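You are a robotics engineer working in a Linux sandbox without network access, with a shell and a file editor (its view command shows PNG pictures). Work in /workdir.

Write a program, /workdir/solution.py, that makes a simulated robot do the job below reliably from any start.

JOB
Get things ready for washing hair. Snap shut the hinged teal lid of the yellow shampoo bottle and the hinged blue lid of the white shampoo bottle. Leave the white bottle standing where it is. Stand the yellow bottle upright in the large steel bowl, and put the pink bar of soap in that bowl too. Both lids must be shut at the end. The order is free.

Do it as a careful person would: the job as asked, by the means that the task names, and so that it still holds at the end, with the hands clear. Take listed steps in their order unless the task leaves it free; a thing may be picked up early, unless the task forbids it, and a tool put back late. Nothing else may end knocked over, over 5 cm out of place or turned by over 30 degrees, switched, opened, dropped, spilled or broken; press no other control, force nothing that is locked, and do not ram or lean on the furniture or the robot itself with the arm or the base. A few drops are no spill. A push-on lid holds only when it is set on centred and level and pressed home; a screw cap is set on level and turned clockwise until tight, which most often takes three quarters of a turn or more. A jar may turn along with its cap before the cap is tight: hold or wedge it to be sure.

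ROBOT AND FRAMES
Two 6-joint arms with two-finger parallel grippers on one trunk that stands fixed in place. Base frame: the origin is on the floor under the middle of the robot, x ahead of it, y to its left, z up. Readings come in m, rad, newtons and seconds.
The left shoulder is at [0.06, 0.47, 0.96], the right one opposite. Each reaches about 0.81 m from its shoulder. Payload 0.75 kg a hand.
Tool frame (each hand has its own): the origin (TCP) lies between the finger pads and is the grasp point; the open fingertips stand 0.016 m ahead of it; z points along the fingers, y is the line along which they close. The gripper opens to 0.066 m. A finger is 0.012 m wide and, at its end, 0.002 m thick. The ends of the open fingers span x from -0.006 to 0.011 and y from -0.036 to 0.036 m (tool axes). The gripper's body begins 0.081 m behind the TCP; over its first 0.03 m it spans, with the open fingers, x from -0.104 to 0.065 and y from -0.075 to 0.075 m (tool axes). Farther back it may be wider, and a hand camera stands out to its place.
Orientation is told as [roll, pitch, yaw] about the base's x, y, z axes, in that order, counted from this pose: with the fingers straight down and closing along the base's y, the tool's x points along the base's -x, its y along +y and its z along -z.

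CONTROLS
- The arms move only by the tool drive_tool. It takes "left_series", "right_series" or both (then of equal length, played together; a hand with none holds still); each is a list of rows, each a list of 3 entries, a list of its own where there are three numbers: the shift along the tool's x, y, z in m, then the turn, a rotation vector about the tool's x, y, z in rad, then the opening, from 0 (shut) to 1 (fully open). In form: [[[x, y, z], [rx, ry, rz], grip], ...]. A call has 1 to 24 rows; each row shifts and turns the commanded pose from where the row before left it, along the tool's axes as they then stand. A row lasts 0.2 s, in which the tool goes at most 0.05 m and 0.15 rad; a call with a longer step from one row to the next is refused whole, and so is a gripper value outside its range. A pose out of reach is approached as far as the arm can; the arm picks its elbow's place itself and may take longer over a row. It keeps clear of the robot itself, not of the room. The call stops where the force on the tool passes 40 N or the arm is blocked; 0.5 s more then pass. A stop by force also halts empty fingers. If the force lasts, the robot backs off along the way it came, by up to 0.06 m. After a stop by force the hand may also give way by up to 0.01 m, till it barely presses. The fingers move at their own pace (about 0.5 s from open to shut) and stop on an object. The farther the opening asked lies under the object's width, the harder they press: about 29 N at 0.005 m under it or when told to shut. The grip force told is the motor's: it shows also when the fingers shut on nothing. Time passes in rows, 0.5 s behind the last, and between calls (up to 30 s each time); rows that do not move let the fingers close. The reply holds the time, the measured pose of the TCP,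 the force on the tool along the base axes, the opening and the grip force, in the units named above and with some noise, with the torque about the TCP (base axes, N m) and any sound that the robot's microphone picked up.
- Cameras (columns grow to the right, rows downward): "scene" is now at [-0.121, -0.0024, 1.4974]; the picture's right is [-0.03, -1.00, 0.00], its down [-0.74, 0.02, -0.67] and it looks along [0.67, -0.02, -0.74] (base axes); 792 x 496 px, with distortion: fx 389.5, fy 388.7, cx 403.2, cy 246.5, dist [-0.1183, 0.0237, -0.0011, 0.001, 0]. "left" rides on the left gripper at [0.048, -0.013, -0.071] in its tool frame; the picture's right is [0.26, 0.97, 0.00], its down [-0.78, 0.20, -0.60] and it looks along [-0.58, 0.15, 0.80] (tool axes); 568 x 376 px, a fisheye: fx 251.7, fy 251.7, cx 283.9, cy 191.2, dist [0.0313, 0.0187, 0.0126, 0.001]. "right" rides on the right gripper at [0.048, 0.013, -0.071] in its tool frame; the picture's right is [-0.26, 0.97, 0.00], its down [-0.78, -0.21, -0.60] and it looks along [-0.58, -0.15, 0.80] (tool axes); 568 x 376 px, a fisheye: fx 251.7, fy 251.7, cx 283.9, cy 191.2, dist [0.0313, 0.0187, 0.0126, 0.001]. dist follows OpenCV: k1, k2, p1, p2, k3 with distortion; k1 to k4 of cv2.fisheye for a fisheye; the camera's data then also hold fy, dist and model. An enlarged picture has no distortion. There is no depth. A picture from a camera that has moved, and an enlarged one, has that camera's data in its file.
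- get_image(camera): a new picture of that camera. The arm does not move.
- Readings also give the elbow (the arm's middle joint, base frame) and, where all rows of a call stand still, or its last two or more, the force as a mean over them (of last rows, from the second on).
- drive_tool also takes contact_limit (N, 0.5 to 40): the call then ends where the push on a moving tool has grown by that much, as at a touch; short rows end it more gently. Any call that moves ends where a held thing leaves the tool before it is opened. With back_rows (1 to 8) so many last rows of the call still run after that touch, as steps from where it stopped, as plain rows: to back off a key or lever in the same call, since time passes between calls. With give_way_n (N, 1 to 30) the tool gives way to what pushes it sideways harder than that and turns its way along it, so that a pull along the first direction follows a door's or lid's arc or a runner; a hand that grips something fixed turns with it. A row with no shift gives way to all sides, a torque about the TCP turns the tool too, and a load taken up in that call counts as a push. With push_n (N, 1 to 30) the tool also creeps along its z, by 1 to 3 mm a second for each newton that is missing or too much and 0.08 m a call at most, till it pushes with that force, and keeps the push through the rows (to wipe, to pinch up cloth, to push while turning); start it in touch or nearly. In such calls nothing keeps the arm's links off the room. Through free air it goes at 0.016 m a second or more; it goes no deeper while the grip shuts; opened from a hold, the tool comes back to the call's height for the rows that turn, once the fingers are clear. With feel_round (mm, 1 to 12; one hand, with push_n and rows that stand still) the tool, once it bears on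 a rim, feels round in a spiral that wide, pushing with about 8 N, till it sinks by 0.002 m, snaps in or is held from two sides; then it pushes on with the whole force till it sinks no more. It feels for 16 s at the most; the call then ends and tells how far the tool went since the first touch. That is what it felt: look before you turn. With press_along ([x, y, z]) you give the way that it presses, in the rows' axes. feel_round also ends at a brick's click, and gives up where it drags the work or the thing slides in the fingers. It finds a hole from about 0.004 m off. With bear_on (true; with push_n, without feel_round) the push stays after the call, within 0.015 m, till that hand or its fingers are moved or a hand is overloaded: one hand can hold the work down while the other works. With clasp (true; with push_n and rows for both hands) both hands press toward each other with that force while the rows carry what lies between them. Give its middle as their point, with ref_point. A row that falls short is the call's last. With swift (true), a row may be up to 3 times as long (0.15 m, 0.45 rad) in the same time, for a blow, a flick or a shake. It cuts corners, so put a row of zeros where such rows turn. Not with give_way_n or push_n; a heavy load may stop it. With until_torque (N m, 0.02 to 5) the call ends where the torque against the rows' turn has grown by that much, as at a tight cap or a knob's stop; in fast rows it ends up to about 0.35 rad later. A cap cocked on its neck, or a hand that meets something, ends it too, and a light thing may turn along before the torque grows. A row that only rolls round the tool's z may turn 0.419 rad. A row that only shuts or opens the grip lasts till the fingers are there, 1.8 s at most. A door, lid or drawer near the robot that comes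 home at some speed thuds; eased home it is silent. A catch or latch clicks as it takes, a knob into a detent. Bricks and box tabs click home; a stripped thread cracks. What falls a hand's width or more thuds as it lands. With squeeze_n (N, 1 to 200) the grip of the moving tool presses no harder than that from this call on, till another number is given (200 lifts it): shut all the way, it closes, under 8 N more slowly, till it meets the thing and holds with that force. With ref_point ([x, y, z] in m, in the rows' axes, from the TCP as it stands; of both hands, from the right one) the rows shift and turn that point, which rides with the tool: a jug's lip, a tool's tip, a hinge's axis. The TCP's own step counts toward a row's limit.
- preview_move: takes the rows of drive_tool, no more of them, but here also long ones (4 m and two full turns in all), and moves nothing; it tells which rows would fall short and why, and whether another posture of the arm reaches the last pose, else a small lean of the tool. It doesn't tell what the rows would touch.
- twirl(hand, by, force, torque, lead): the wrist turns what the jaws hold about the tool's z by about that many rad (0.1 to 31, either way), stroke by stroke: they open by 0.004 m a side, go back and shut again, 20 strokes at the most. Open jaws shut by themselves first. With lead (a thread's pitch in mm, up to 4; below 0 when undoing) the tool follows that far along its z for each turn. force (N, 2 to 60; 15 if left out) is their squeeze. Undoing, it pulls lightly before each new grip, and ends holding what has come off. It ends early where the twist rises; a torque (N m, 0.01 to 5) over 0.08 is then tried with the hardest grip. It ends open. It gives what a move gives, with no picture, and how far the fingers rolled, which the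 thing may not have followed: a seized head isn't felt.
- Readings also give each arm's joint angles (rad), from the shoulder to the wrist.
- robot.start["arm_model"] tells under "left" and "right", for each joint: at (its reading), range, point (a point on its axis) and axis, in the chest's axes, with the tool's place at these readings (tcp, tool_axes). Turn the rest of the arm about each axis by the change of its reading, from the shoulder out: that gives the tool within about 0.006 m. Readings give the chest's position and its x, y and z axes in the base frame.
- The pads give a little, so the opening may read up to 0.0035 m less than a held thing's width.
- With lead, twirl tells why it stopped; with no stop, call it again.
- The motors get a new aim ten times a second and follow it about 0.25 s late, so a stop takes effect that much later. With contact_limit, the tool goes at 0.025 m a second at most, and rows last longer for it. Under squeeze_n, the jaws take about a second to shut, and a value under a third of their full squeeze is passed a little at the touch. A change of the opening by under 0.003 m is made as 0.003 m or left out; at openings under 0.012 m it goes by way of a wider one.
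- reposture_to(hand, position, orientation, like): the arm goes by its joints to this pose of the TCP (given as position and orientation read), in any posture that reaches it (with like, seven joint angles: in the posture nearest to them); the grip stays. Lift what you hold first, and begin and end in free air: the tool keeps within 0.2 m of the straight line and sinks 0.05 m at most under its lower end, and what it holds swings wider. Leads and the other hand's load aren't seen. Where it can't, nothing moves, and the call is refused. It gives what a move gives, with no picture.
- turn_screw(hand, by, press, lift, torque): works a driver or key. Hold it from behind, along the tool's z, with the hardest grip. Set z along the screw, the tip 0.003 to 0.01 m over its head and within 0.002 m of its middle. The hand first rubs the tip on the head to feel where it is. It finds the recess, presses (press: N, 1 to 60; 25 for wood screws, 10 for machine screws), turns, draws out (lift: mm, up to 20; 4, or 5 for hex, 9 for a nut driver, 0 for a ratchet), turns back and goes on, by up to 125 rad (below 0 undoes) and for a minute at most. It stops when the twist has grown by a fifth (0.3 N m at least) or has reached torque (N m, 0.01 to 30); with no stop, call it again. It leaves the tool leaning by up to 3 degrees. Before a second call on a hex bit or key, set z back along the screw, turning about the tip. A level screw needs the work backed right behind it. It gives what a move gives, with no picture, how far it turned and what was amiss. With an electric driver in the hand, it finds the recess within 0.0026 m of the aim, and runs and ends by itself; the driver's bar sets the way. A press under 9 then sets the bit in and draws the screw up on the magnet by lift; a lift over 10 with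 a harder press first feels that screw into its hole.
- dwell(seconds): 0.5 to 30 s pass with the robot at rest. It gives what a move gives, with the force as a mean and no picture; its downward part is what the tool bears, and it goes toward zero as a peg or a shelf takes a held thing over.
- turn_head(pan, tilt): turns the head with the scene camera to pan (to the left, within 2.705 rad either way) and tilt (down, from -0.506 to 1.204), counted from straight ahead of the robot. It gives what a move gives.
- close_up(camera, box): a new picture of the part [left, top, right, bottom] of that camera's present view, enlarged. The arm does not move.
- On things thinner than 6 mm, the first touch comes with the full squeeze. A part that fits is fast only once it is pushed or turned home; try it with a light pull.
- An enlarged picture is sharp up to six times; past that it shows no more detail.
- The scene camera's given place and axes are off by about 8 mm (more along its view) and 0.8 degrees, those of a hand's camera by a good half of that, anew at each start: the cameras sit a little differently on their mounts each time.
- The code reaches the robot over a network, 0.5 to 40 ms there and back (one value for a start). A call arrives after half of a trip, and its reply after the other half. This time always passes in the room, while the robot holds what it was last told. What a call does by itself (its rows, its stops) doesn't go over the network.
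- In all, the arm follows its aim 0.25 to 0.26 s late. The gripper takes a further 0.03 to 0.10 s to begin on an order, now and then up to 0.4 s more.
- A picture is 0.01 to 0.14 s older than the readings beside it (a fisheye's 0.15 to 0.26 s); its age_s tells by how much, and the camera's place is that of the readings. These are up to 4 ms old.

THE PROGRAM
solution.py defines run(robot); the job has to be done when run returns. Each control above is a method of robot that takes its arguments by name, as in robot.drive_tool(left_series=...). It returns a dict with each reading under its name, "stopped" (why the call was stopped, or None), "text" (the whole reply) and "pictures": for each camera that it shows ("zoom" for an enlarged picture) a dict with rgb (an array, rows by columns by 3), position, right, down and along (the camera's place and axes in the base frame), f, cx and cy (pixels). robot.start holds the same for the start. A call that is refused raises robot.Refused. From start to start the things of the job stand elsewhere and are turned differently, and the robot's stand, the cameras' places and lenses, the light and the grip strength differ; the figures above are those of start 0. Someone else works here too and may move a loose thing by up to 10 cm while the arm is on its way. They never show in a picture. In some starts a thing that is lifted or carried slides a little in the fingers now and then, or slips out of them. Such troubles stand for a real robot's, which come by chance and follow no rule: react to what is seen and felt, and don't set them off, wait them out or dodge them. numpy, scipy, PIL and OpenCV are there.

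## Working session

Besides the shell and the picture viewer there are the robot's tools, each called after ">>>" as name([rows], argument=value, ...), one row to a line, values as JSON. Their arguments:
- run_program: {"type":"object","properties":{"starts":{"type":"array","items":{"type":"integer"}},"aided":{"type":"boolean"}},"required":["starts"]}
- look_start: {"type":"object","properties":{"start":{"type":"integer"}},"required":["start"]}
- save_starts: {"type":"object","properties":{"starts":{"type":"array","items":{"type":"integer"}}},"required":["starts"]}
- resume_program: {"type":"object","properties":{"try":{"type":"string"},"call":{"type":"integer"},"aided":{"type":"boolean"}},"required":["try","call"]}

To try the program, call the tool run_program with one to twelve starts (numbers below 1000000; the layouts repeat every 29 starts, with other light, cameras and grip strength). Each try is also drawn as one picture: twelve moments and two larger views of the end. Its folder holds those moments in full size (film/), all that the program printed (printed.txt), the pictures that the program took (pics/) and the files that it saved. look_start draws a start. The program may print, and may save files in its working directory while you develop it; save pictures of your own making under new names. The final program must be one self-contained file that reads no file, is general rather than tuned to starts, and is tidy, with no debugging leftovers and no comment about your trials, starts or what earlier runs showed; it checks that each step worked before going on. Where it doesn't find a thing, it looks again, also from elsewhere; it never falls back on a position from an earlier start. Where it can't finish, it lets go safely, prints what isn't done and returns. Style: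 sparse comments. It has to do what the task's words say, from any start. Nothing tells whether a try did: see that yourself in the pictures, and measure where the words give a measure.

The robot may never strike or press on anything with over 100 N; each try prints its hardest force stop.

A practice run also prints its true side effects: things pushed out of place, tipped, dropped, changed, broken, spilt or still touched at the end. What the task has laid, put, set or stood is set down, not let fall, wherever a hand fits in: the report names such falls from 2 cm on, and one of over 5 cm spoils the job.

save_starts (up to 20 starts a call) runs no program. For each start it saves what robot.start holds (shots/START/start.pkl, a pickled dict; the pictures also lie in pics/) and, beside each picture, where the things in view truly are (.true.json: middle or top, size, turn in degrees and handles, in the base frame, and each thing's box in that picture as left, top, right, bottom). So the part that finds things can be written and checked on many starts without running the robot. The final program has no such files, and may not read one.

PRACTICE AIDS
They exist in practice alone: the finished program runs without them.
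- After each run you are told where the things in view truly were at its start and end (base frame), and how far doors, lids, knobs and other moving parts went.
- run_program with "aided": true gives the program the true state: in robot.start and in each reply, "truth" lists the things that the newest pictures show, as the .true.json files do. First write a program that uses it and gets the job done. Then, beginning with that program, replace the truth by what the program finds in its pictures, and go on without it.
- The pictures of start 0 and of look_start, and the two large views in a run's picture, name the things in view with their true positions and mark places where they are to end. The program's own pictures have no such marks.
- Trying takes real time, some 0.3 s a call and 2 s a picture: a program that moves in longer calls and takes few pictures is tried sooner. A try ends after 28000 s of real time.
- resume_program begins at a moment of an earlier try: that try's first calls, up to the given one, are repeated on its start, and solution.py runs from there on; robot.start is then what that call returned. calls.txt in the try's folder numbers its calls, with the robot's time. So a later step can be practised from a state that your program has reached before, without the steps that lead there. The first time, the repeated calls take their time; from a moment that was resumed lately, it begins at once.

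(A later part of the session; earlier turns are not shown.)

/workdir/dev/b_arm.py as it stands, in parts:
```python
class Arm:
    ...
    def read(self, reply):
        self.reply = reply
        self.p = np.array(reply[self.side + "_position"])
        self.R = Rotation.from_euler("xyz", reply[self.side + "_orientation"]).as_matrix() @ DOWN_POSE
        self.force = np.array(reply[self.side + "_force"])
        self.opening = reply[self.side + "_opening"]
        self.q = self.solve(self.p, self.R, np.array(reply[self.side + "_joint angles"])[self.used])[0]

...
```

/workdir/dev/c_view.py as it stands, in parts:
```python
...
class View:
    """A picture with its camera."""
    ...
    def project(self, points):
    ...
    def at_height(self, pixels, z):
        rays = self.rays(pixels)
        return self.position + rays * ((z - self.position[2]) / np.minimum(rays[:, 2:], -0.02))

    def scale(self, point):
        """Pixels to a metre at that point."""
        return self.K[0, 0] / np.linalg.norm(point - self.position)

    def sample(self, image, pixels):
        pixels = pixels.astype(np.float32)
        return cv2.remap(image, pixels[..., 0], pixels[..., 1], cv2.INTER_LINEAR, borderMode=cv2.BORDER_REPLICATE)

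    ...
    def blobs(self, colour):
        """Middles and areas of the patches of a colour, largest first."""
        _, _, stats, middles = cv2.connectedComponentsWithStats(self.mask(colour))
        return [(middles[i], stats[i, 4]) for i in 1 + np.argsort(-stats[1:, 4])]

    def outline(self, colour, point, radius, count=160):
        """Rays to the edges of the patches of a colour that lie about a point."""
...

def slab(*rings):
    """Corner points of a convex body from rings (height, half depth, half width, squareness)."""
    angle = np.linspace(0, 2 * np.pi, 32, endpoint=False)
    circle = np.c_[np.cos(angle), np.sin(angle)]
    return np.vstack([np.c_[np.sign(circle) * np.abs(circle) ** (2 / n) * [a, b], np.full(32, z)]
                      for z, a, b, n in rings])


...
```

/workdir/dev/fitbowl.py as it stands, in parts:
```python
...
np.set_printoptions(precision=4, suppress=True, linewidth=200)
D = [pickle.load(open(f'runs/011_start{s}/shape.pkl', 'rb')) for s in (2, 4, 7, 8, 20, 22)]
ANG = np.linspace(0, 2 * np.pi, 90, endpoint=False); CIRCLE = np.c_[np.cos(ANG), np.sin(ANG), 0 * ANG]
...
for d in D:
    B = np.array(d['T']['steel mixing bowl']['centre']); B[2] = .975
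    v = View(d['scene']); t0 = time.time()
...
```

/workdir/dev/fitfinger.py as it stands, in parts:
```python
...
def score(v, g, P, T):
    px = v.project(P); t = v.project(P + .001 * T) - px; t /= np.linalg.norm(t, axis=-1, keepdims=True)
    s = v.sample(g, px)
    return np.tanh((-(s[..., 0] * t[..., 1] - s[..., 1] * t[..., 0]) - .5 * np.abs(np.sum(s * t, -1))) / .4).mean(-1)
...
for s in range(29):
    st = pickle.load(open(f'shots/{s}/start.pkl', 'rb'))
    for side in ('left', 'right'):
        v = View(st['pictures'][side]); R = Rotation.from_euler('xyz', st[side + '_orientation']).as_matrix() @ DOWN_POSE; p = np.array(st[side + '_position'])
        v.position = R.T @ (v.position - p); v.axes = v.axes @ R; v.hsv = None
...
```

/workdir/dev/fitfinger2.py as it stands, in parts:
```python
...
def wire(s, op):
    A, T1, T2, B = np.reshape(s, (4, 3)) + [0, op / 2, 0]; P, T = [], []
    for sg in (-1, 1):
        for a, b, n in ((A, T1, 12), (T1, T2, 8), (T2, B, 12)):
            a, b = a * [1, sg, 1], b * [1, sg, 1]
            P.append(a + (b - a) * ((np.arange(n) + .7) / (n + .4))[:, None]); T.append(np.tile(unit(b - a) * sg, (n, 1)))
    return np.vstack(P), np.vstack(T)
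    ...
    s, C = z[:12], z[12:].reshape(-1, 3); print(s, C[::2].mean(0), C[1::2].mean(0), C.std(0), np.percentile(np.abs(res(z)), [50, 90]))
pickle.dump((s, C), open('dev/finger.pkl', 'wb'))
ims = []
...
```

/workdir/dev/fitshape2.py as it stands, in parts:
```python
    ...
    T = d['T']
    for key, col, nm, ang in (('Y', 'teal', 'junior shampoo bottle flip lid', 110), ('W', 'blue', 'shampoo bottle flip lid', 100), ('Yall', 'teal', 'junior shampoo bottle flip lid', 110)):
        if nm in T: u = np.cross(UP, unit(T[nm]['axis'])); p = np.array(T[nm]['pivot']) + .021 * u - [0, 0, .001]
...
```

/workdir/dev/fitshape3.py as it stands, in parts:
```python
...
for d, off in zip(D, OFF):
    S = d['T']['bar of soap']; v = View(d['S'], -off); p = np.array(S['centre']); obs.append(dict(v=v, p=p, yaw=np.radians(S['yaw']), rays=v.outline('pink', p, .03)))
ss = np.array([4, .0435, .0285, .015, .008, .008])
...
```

View /workdir/pics/a.png

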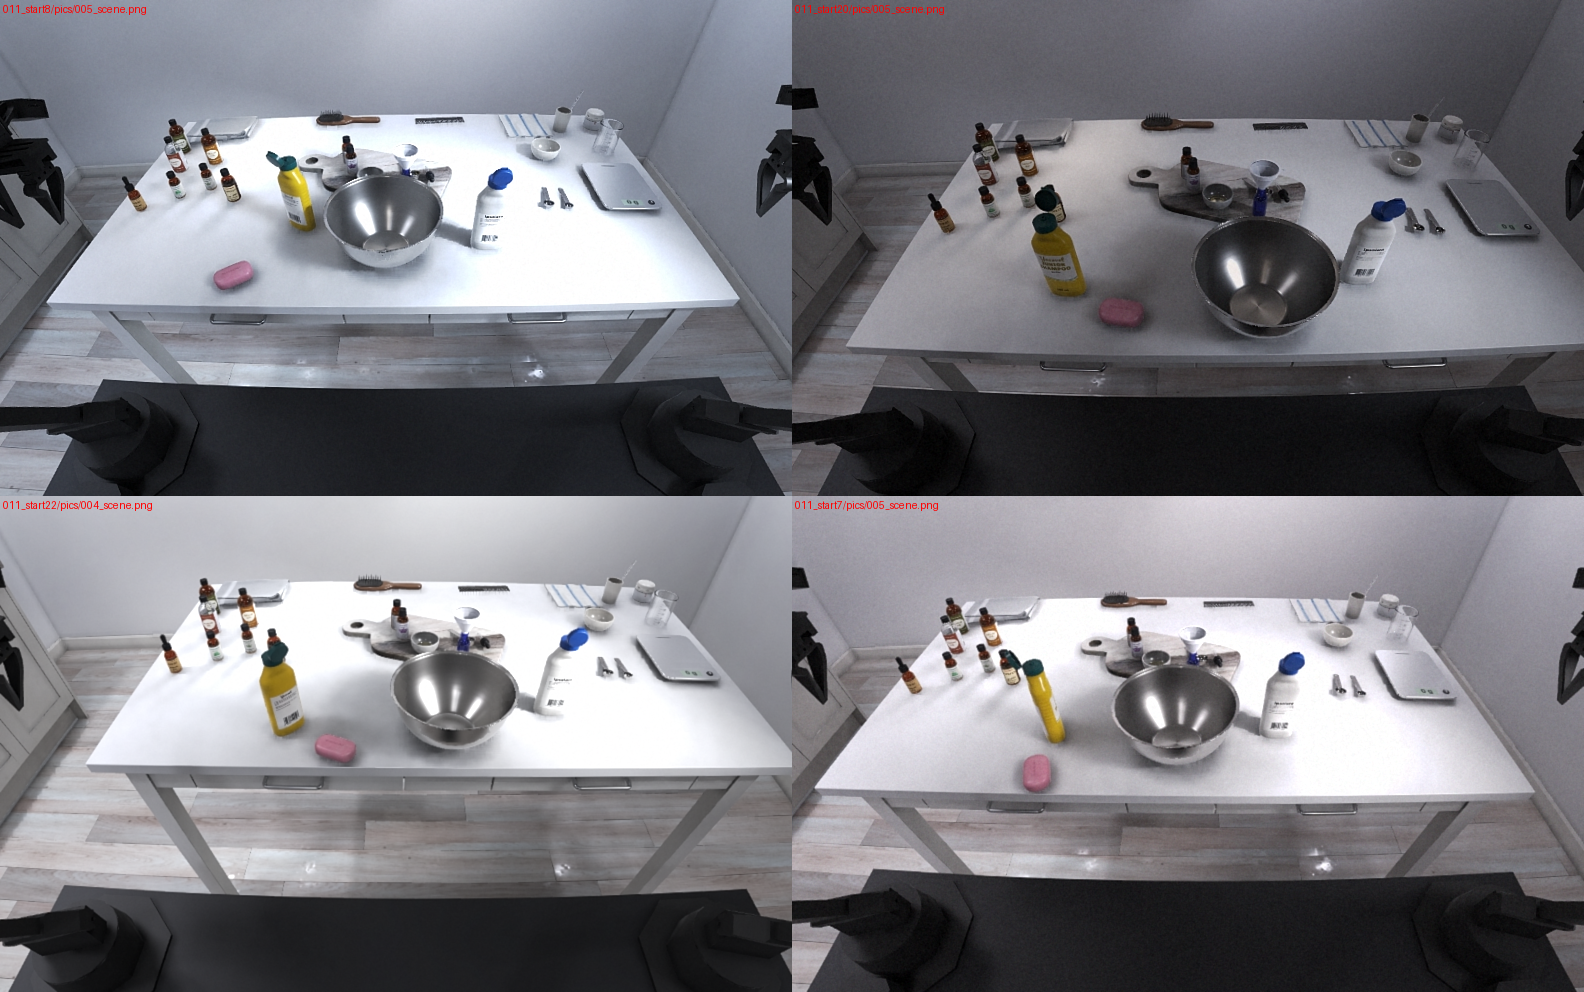

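```bash
cd /workdir; cat > dev/a_head.py <<'EOF'
"""Snap both shampoo lids shut, then put the soap and the yellow bottle into the steel bowl."""
from collections import namedtuple
from itertools import product

import cv2
import numpy as np
from scipy.optimize import least_squares
from scipy.spatial import cKDTree
from scipy.spatial.transform import Rotation

X, Y, UP = np.eye(3)
DOWN_POSE = np.diag([-1.0, 1.0, -1.0])
TABLE = 0.85
BOWL_FLOOR = TABLE + 0.004
RIM = TABLE + 0.125
BOTTLE_HEIGHT = 0.195
OPENING = 0.066
WRIST = 0.2
REACH = 0.588

Pose = namedtuple("Pose", "p R lid", defaults=[0.0])


class Trouble(Exception):
    """A step that cannot be carried out as things stand."""


def norm(v):
    return np.linalg.norm(v, axis=-1)


def unit(v):
    return np.asarray(v, float) / norm(v)[..., None]


def rot(v):
    return cv2.Rodrigues(np.asarray(v, float))[0]


def rotvec(R):
    return Rotation.from_matrix(R).as_rotvec()


def heading(azimuth):
    return np.stack([np.cos(azimuth), np.sin(azimuth), 0 * azimuth], -1)


def bearing(v):
    return np.arctan2(v[1], v[0])


def wrap(angle, period=2 * np.pi):
    return (angle + period / 2) % period - period / 2


def aim(azimuth, tilt, roll=0.0):
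    """Tool axes for fingers that lean from straight down by tilt towards azimuth."""
    return rot(azimuth * UP) @ rot(-tilt * Y) @ DOWN_POSE @ rot(roll * UP)


def put(points, frame):
    return np.asarray(points) @ frame.R.T + frame.p


def compose(frame, pose):
    return Pose(put(pose.p, frame), frame.R @ pose.R, pose.lid)


def inverse(pose):
    return Pose(-pose.R.T @ pose.p, pose.R.T)


def shifted(pose, by):
    return pose._replace(p=pose.p + by)


def backed(pose, distance):
    return shifted(pose, -distance * pose.R[:, 2])


def lean(pose):
    return np.arccos(np.clip(pose.R[2, 2], -1, 1))


EOF
python - <<'EOF'
s=open('/workdir/dev/c_view.py').read()
s=s[:s.index("def slab(")]
s+='''    def edge_scores(self, wire, shifts, blur, signed):
        """How well a wire of short segments lies on edges of the picture, for each shift of it."""
        light = cv2.GaussianBlur(np.log(self.rgb.mean(2) + 0.05), (0, 0), blur)
        pixels = self.project(wire[:, 0] + shifts[:, None])
        along = unit(self.project(wire[:, 1] + shifts[:, None]) - pixels)
        slope = self.sample(np.dstack(np.gradient(light)[::-1]) * blur, pixels)
        across = slope[..., 1] * along[..., 0] - slope[..., 0] * along[..., 1]
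        strength = (0.4 * across if signed else np.abs(across)) - 0.5 * np.abs(np.sum(slope * along, -1))
        return np.tanh(strength / 0.06).mean(1)

    def align(self, wire, spread, signed=False):
        """The shift that lays a wire on the picture's edges, and its score."""
        middle = wire.mean((0, 1))
        along = unit(middle - self.position)
        across = unit(np.cross(self.axes[1], along))
        depth = 1 if signed else 3
        grid = np.array(list(product(range(-4, 5), repeat=3))) @ [across, np.cross(along, across), depth * along]
        shift, step = np.zeros(3), spread / 4
        while step > 0.0002:
            shifts = shift + step * grid
            scores = self.edge_scores(wire, shifts, max(0.8, 0.5 * step * self.scale(middle)), signed)
            shift, step = shifts[scores.argmax()], step / 2.5
        return shift, scores.max()


'''
open('/workdir/dev/c_view.py','w').write(s)
EOF
cat > dev/d_shapes.py <<'EOF'
def slab(*rings):
    """Corners of a convex body from its rings: height, half length, half width, squareness."""
    circle = heading(np.linspace(0, 2 * np.pi, 32, endpoint=False))[:, :2]
    return np.vstack([np.c_[np.sign(circle) * np.abs(circle) ** (2 / n) * [a, b], np.full(32, z)]
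                      for z, a, b, n in rings])


def block(low, high, spacing=0.015):
    return np.array(list(product(*[np.linspace(a, b, int((b - a) / spacing) + 2) for a, b in zip(low, high)])))


def skin(corners):
    """Points all over a slab, some 8 mm apart."""
    rings = corners.reshape(-1, 32, 3)
    rings = np.concatenate([[rings[0] * [0, 0, 1]], rings, [rings[-1] * [0, 0, 1]]])
    return np.vstack([np.linspace(a, b, int(norm(b - a).max() / 0.008) + 2).reshape(-1, 3)
                      for a, b in zip(rings, rings[1:])])


def ring(radius, z=0.0, count=72):
    angle = np.linspace(0, 2 * np.pi, count, endpoint=False)
    return radius * heading(angle[:, None] + [0, 0.01]) + z * UP


# A bottle's frame lies in the top of its cap; its x points from the hinge to the lid's tab.
HINGE = np.array([-0.021, 0, 0.001])
CAP = slab((-0.015, 0.0202, 0.0202, 2), (0, 0.0202, 0.0202, 2))
LID = slab((-0.0016, 0.0202, 0.0202, 2), (0.0083, 0.0202, 0.0202, 2))
TAB = block((0.015, -0.0068, 0.0007), (0.0241, 0.0068, 0.0034))
SHOULDER = (-0.0403, 0.0196, 0.031, 2.4)
BODY = slab((-0.194, 0.016, 0.029, 2.8), (-0.1886, 0.0216, 0.0375, 2.8), (-0.0556, 0.0216, 0.0375, 2.8),
            (-0.0477, 0.0201, 0.0361, 2.8), SHOULDER)
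NECK = slab(SHOULDER, (-0.016, 0.016, 0.016, 2))
SOAP = slab(*[(0.003 * np.sign(a) + 0.012 * np.sin(a), 0.031 + 0.012 * np.cos(a), 0.015 + 0.012 * np.cos(a), 3.6)
              for a in np.radians([-90, -65, -35, -1, 1, 35, 65, 90])])
# The bowl's frame lies in the middle of its rim.
RIM_WIRE = np.vstack([ring(0.1297), ring(0.1225, -0.0035)])
BOWL = np.vstack([ring(0.1228 * np.cos(a), -0.0117 - 0.1228 * np.sin(a), 120)[:, 0]
                  for a in np.linspace(-0.07, 1.1, 24)] + [ring(0.13, 0, 120)[:, 0]])
# The outline of an open finger as its hand's camera sees it.
FINGER_EDGE = np.array([[0.0134, 0.0495, -0.012], [0.0088, 0.0336, 0.0164],
                        [-0.0008, 0.0331, 0.0152], [-0.0179, 0.0379, -0.03]])
FINGER_WIRE = np.array([(a + (b - a) * (part + np.array([[0], [0.01 * side]]))) * [1, side, 1]
                        for side in (-1, 1) for a, b in zip(FINGER_EDGE, FINGER_EDGE[1:])
                        for part in np.linspace(0.1, 0.9, 10)])
PAD = np.array([0.003, 0.0, 0.0])
COLOURS_OF = {"white bottle": ("blue",), "yellow bottle": ("teal", "yellow"), "soap": ("pink",)}


def parts(colour, pose):
    """The convex parts of that colour, in the base frame."""
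    if colour in ("pink", "yellow"):
        return [put(part, pose) for part in ([SOAP] if colour == "pink" else [BODY, NECK])]
    swing = Pose(HINGE, rot(-pose.lid * Y))
    return [put(part, pose) for part in (CAP, put(LID - HINGE, swing), put(TAB - HINGE, swing))]


def surface(name, pose):
    if name == "bowl":
        return put(BOWL, pose)
    if name == "soap":
        return put(skin(SOAP), pose)
    lid = put(np.vstack([skin(LID), TAB]) - HINGE, Pose(HINGE, rot(-pose.lid * Y)))
    return put(np.vstack([skin(BODY), skin(NECK), skin(CAP), lid]), pose)


def hand_points(sign):
    """Fingers, slide, cameras and wrist of a hand, in its tool frame."""
    fingers = [(0.003 + x * (0.005 + 0.021 * s), side * (0.033 + y * (0.002 + 0.024 * min(s, 0.8))), 0.016 - 0.071 * s)
               for s in np.linspace(0, 1, 8) for x in (-1, 0, 1) for y in (0, 1) for side in (-1, 1)]
    camera = [(x, y - 0.013 * sign, z) for y in (-0.01, 0, 0.01) for x, z in
              ((0.045, -0.078), (0.058, -0.066), (0.068, -0.078), (0.056, -0.091))]
    return np.vstack([fingers, camera, block((-0.028, -0.075, -0.111), (0.03, 0.075, -0.081)),
                      block((-0.112, -0.024, -0.15), (-0.05, 0.024, -0.1)),
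                      block((-0.035, -0.04, -0.24), (0.035, 0.04, -0.12), 0.02)])


def floor_height(offsets):
    """Height of the bowl's inside at these offsets from its middle."""
    radius = np.minimum(norm(offsets[..., :2]), 0.1227)
    return np.maximum(BOWL_FLOOR, RIM - 0.0117 - np.sqrt(0.1228 ** 2 - radius ** 2))


def outside(points, corners):
    """Signed distance of plane points from the convex hull of corners."""
    hull = corners[cv2.convexHull(corners.astype(np.float32), returnPoints=False)[:, 0]]
    side = np.roll(hull, -1, 0) - hull
    normal = side[:, ::-1] * [1, -1] / (norm(side)[:, None] + 1e-12)
    return (points @ normal.T - np.sum(hull * normal, 1)).max(1)


def fit(views, name, guesses, slack):
    """The pose whose outline matches the views best, and the share of edge points that agree with it.

    slack tells how far a guess may be off: three shifts, three turns and the lid's angle.
    """
    sightings = []
    for view, colour in product(views, COLOURS_OF[name]):
        corners = np.vstack([part for guess in guesses for part in parts(colour, guess)])
        middle = (corners.min(0) + corners.max(0)) / 2
        rays = view.outline(colour, middle, 0.6 * norm(corners - middle).max() + slack[0])
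        if len(rays) < 20:
            continue
        along = unit(middle - view.position)
        across = unit(np.cross(view.axes[1], along))
        frame, depth = np.c_[across, np.cross(along, across), along], norm(middle - view.position)
        sightings.append((view.position, colour, frame, depth, rays[rays @ along > 0.3]))
    if not any(colour == COLOURS_OF[name][0] for _, colour, *_ in sightings):
        return None, 0.0

    def flat(vectors, frame):
        local = vectors @ frame
        return local[:, :2] / np.maximum(local[:, 2:], 0.005)

    def gaps(pose):
        return np.concatenate([depth * np.min([outside(flat(rays, frame), flat(part - eye, frame))
                                               for part in parts(colour, pose)], 0)
                               for eye, colour, frame, depth, rays in sightings])

    def moved(guess, x):
        x = x * slack
        return Pose(guess.p + x[:3], rot(x[3:6]) @ guess.R, guess.lid + x[6])

    def residuals(x, guess, width):
        gap = gaps(moved(guess, x)) / width
        return np.r_[np.sign(gap) * np.sqrt(np.log1p(gap ** 2) * 40 * len(sightings) / len(gap)), x]

    tries = [(guess, np.zeros(7)) for guess in guesses]
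    for width, keep in ((0.008, 4), (0.0025, 2), (0.0008, 1)):
        results = [(least_squares(residuals, x, args=(guess, width), max_nfev=10, ftol=1e-3), guess)
                   for guess, x in tries]
        tries = [(guess, result.x) for result, guess in sorted(results, key=lambda r: r[0].cost)[:keep]]
    pose = moved(*tries[0])
    return pose, np.mean(np.abs(gaps(pose)) < 0.0016)


EOF
cat > dev/t_fit.py <<'EOF'
import pickle, sys, time
for f in ('a_head', 'c_view', 'd_shapes'): exec(open(f'dev/{f}.py').read())
np.set_printoptions(precision=4, suppress=True, linewidth=200)
s_, Cref = pickle.load(open('dev/finger.pkl', 'rb')); i = 0; out = []
for s in range(29):
    st = pickle.load(open(f'shots/{s}/start.pkl', 'rb'))
    for side in ('left', 'right'):
        v = View(st['pictures'][side]); H = Pose(np.array(st[side + '_position']), Rotation.from_euler('xyz', st[side + '_orientation']).as_matrix() @ DOWN_POSE)
        c, sc = v.align(put(FINGER_WIRE, H), .014, True); out.append(np.r_[(H.R.T @ c - Cref[i]) * 1e3, sc]); i += 1
out = np.array(out); print(out.mean(0), out.std(0), out.min(0), out.max(0)); print(out[np.argsort(-np.abs(out[:, :3]).max(1))[:4]])
for s in (2, 4, 7, 8, 20, 22):
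    d = pickle.load(open(f'runs/011_start{s}/shape.pkl', 'rb')); T = d['T']; t0 = time.time()
    v = View(d['scene']); C = np.array(list(product(np.arange(.25, .8, .005), np.arange(-.4, .3, .005), [RIM])))
    sc = v.edge_scores(ring(.126), C, 1.2, False); c = C[sc.argmax()]
    sh, s2 = View(d['B']).align(RIM_WIRE + c, .012); c = c + sh; shift = (RIM - c[2]) * UP
    print(s, 'bowl', (c + shift - T['steel mixing bowl']['centre'])[:2] * 1e3, sc.max().round(2), s2.round(2), round(time.time() - t0, 1))
    v = View(d['scene'], shift)
    for name, key, z, tn in (('white bottle', 'W', 1.045, 'shampoo bottle'), ('yellow bottle', 'Yall', 1.045, 'junior shampoo bottle'), ('soap', 'S', .865, 'bar of soap')):
        t0 = time.time(); b = v.blobs(COLOURS_OF[name][0])[:3]; p = v.at_height(b[0][0], z + .005)[0]; p[2] = z
        n = 4 if name == 'soap' else 8
        pose, q = fit([View(d[key], shift)], name, [Pose(p, rot(k * np.pi / 4 * UP), 1.83) for k in range(n)], np.array([.03, .03, .003, .015, .015, 1, .1]))
        tr = T.get(tn) or dict(centre=np.array(T['shampoo bottle flip lid']['pivot']) + [.021, 0, 0], yaw=90)
        print('   ', name, [a for _, a in b], (pose.p - np.r_[tr['centre'][:2], z]) * 1e3, np.degrees(wrap(bearing(pose.R[:, 0]) - np.radians(tr['yaw'] - 90 * (name != 'soap')), np.pi * (1 + (name != 'soap')))).round(1), np.degrees(pose.lid).round(), q.round(2), round(time.time() - t0, 1))
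EOF
python dev/t_fit.py
```

```text
[-0.0604 -0.0168  0.1039  0.8951] [0.1049 0.0714 0.2504 0.0527] [-0.3358 -0.1353 -0.3849  0.716 ] [0.1625 0.1348 0.806  0.9668]
[[-0.1303  0.0041  0.806   0.9339]
 [-0.1344 -0.021   0.5603  0.8725]
 [-0.2208  0.0035  0.4776  0.8832]
 [-0.1623 -0.0691  0.4578  0.8746]]
2 bowl [5.4506 1.4892] 0.83 0.81 0.4
    white bottle [np.int32(578)] [ 1.4996  2.5849 -0.0735] -0.4 101.0 1.0 0.2
    yellow bottle [np.int32(300), np.int32(291)] [65.909  18.4996 -0.419 ] -174.2 103.0 0.33 0.2
    soap [np.int32(1240)] [ 9.4457  2.4407 -1.1235] -0.1 105.0 0.99 0.1
4 bowl [-3.6055 -2.0959] 0.87 0.68 0.3
    white bottle [np.int32(512)] [-4.0265 -0.2502 -0.2963] -0.6 102.0 1.0 0.2
    yellow bottle [np.int32(250), np.int32(236)] [-2.9027 -3.8923 -3.3204] 0.6 108.0 0.8 0.3
    soap [np.int32(1018)] [ 0.7737 -3.8729 -3.5124] 1.0 105.0 1.0 0.1
7 bowl [-3.8643  3.3133] 0.95 0.71 0.3
    white bottle [np.int32(398)] [-7.2413  4.5902 -0.4626] -0.3 102.0 1.0 0.2
    yellow bottle [np.int32(214), np.int32(105)] [-1.2877  2.5984 -1.1321] -0.2 110.0 0.74 0.3
    soap [np.int32(892)] [-4.5556  0.2877  5.0677] -1.7 105.0 1.0 0.1
8 bowl [-3.1966 -8.5842] 0.73 0.65 0.3
    white bottle [np.int32(380)] [-1.2234 -7.6556  1.3706] -0.3 99.0 1.0 0.2
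    yellow bottle [np.int32(254)] [-5.0224 -9.062  -2.0774] -2.0 110.0 0.63 0.3
    soap [np.int32(757)] [-2.9384 -9.9661 -2.9389] 0.6 105.0 1.0 0.1
20 bowl [ 1.6589 -1.7707] 0.8 0.81 0.3
    white bottle [np.int32(556)] [ 1.3801 -0.847   0.608 ] -0.1 100.0 1.0 0.2
    yellow bottle [np.int32(312), np.int32(255)] [ 1.4157 -2.6049 -2.326 ] -1.1 108.0 0.73 0.2
    soap [np.int32(1139)] [ 1.1186 -2.7837 -0.3622] 0.8 105.0 1.0 0.1
22 bowl [ 3.3744 -3.1996] 0.71 0.72 0.3
    white bottle [np.int32(440)] [-0.5518 -2.2207  0.1129] -0.1 100.0 1.0 0.2
    yellow bottle [np.int32(347)] [ 3.8386 -3.38    0.51  ] 0.5 110.0 0.8 0.2
    soap [np.int32(875)] [ 4.658  -2.2003 -0.8089] 0.1 105.0 1.0 0.1
```

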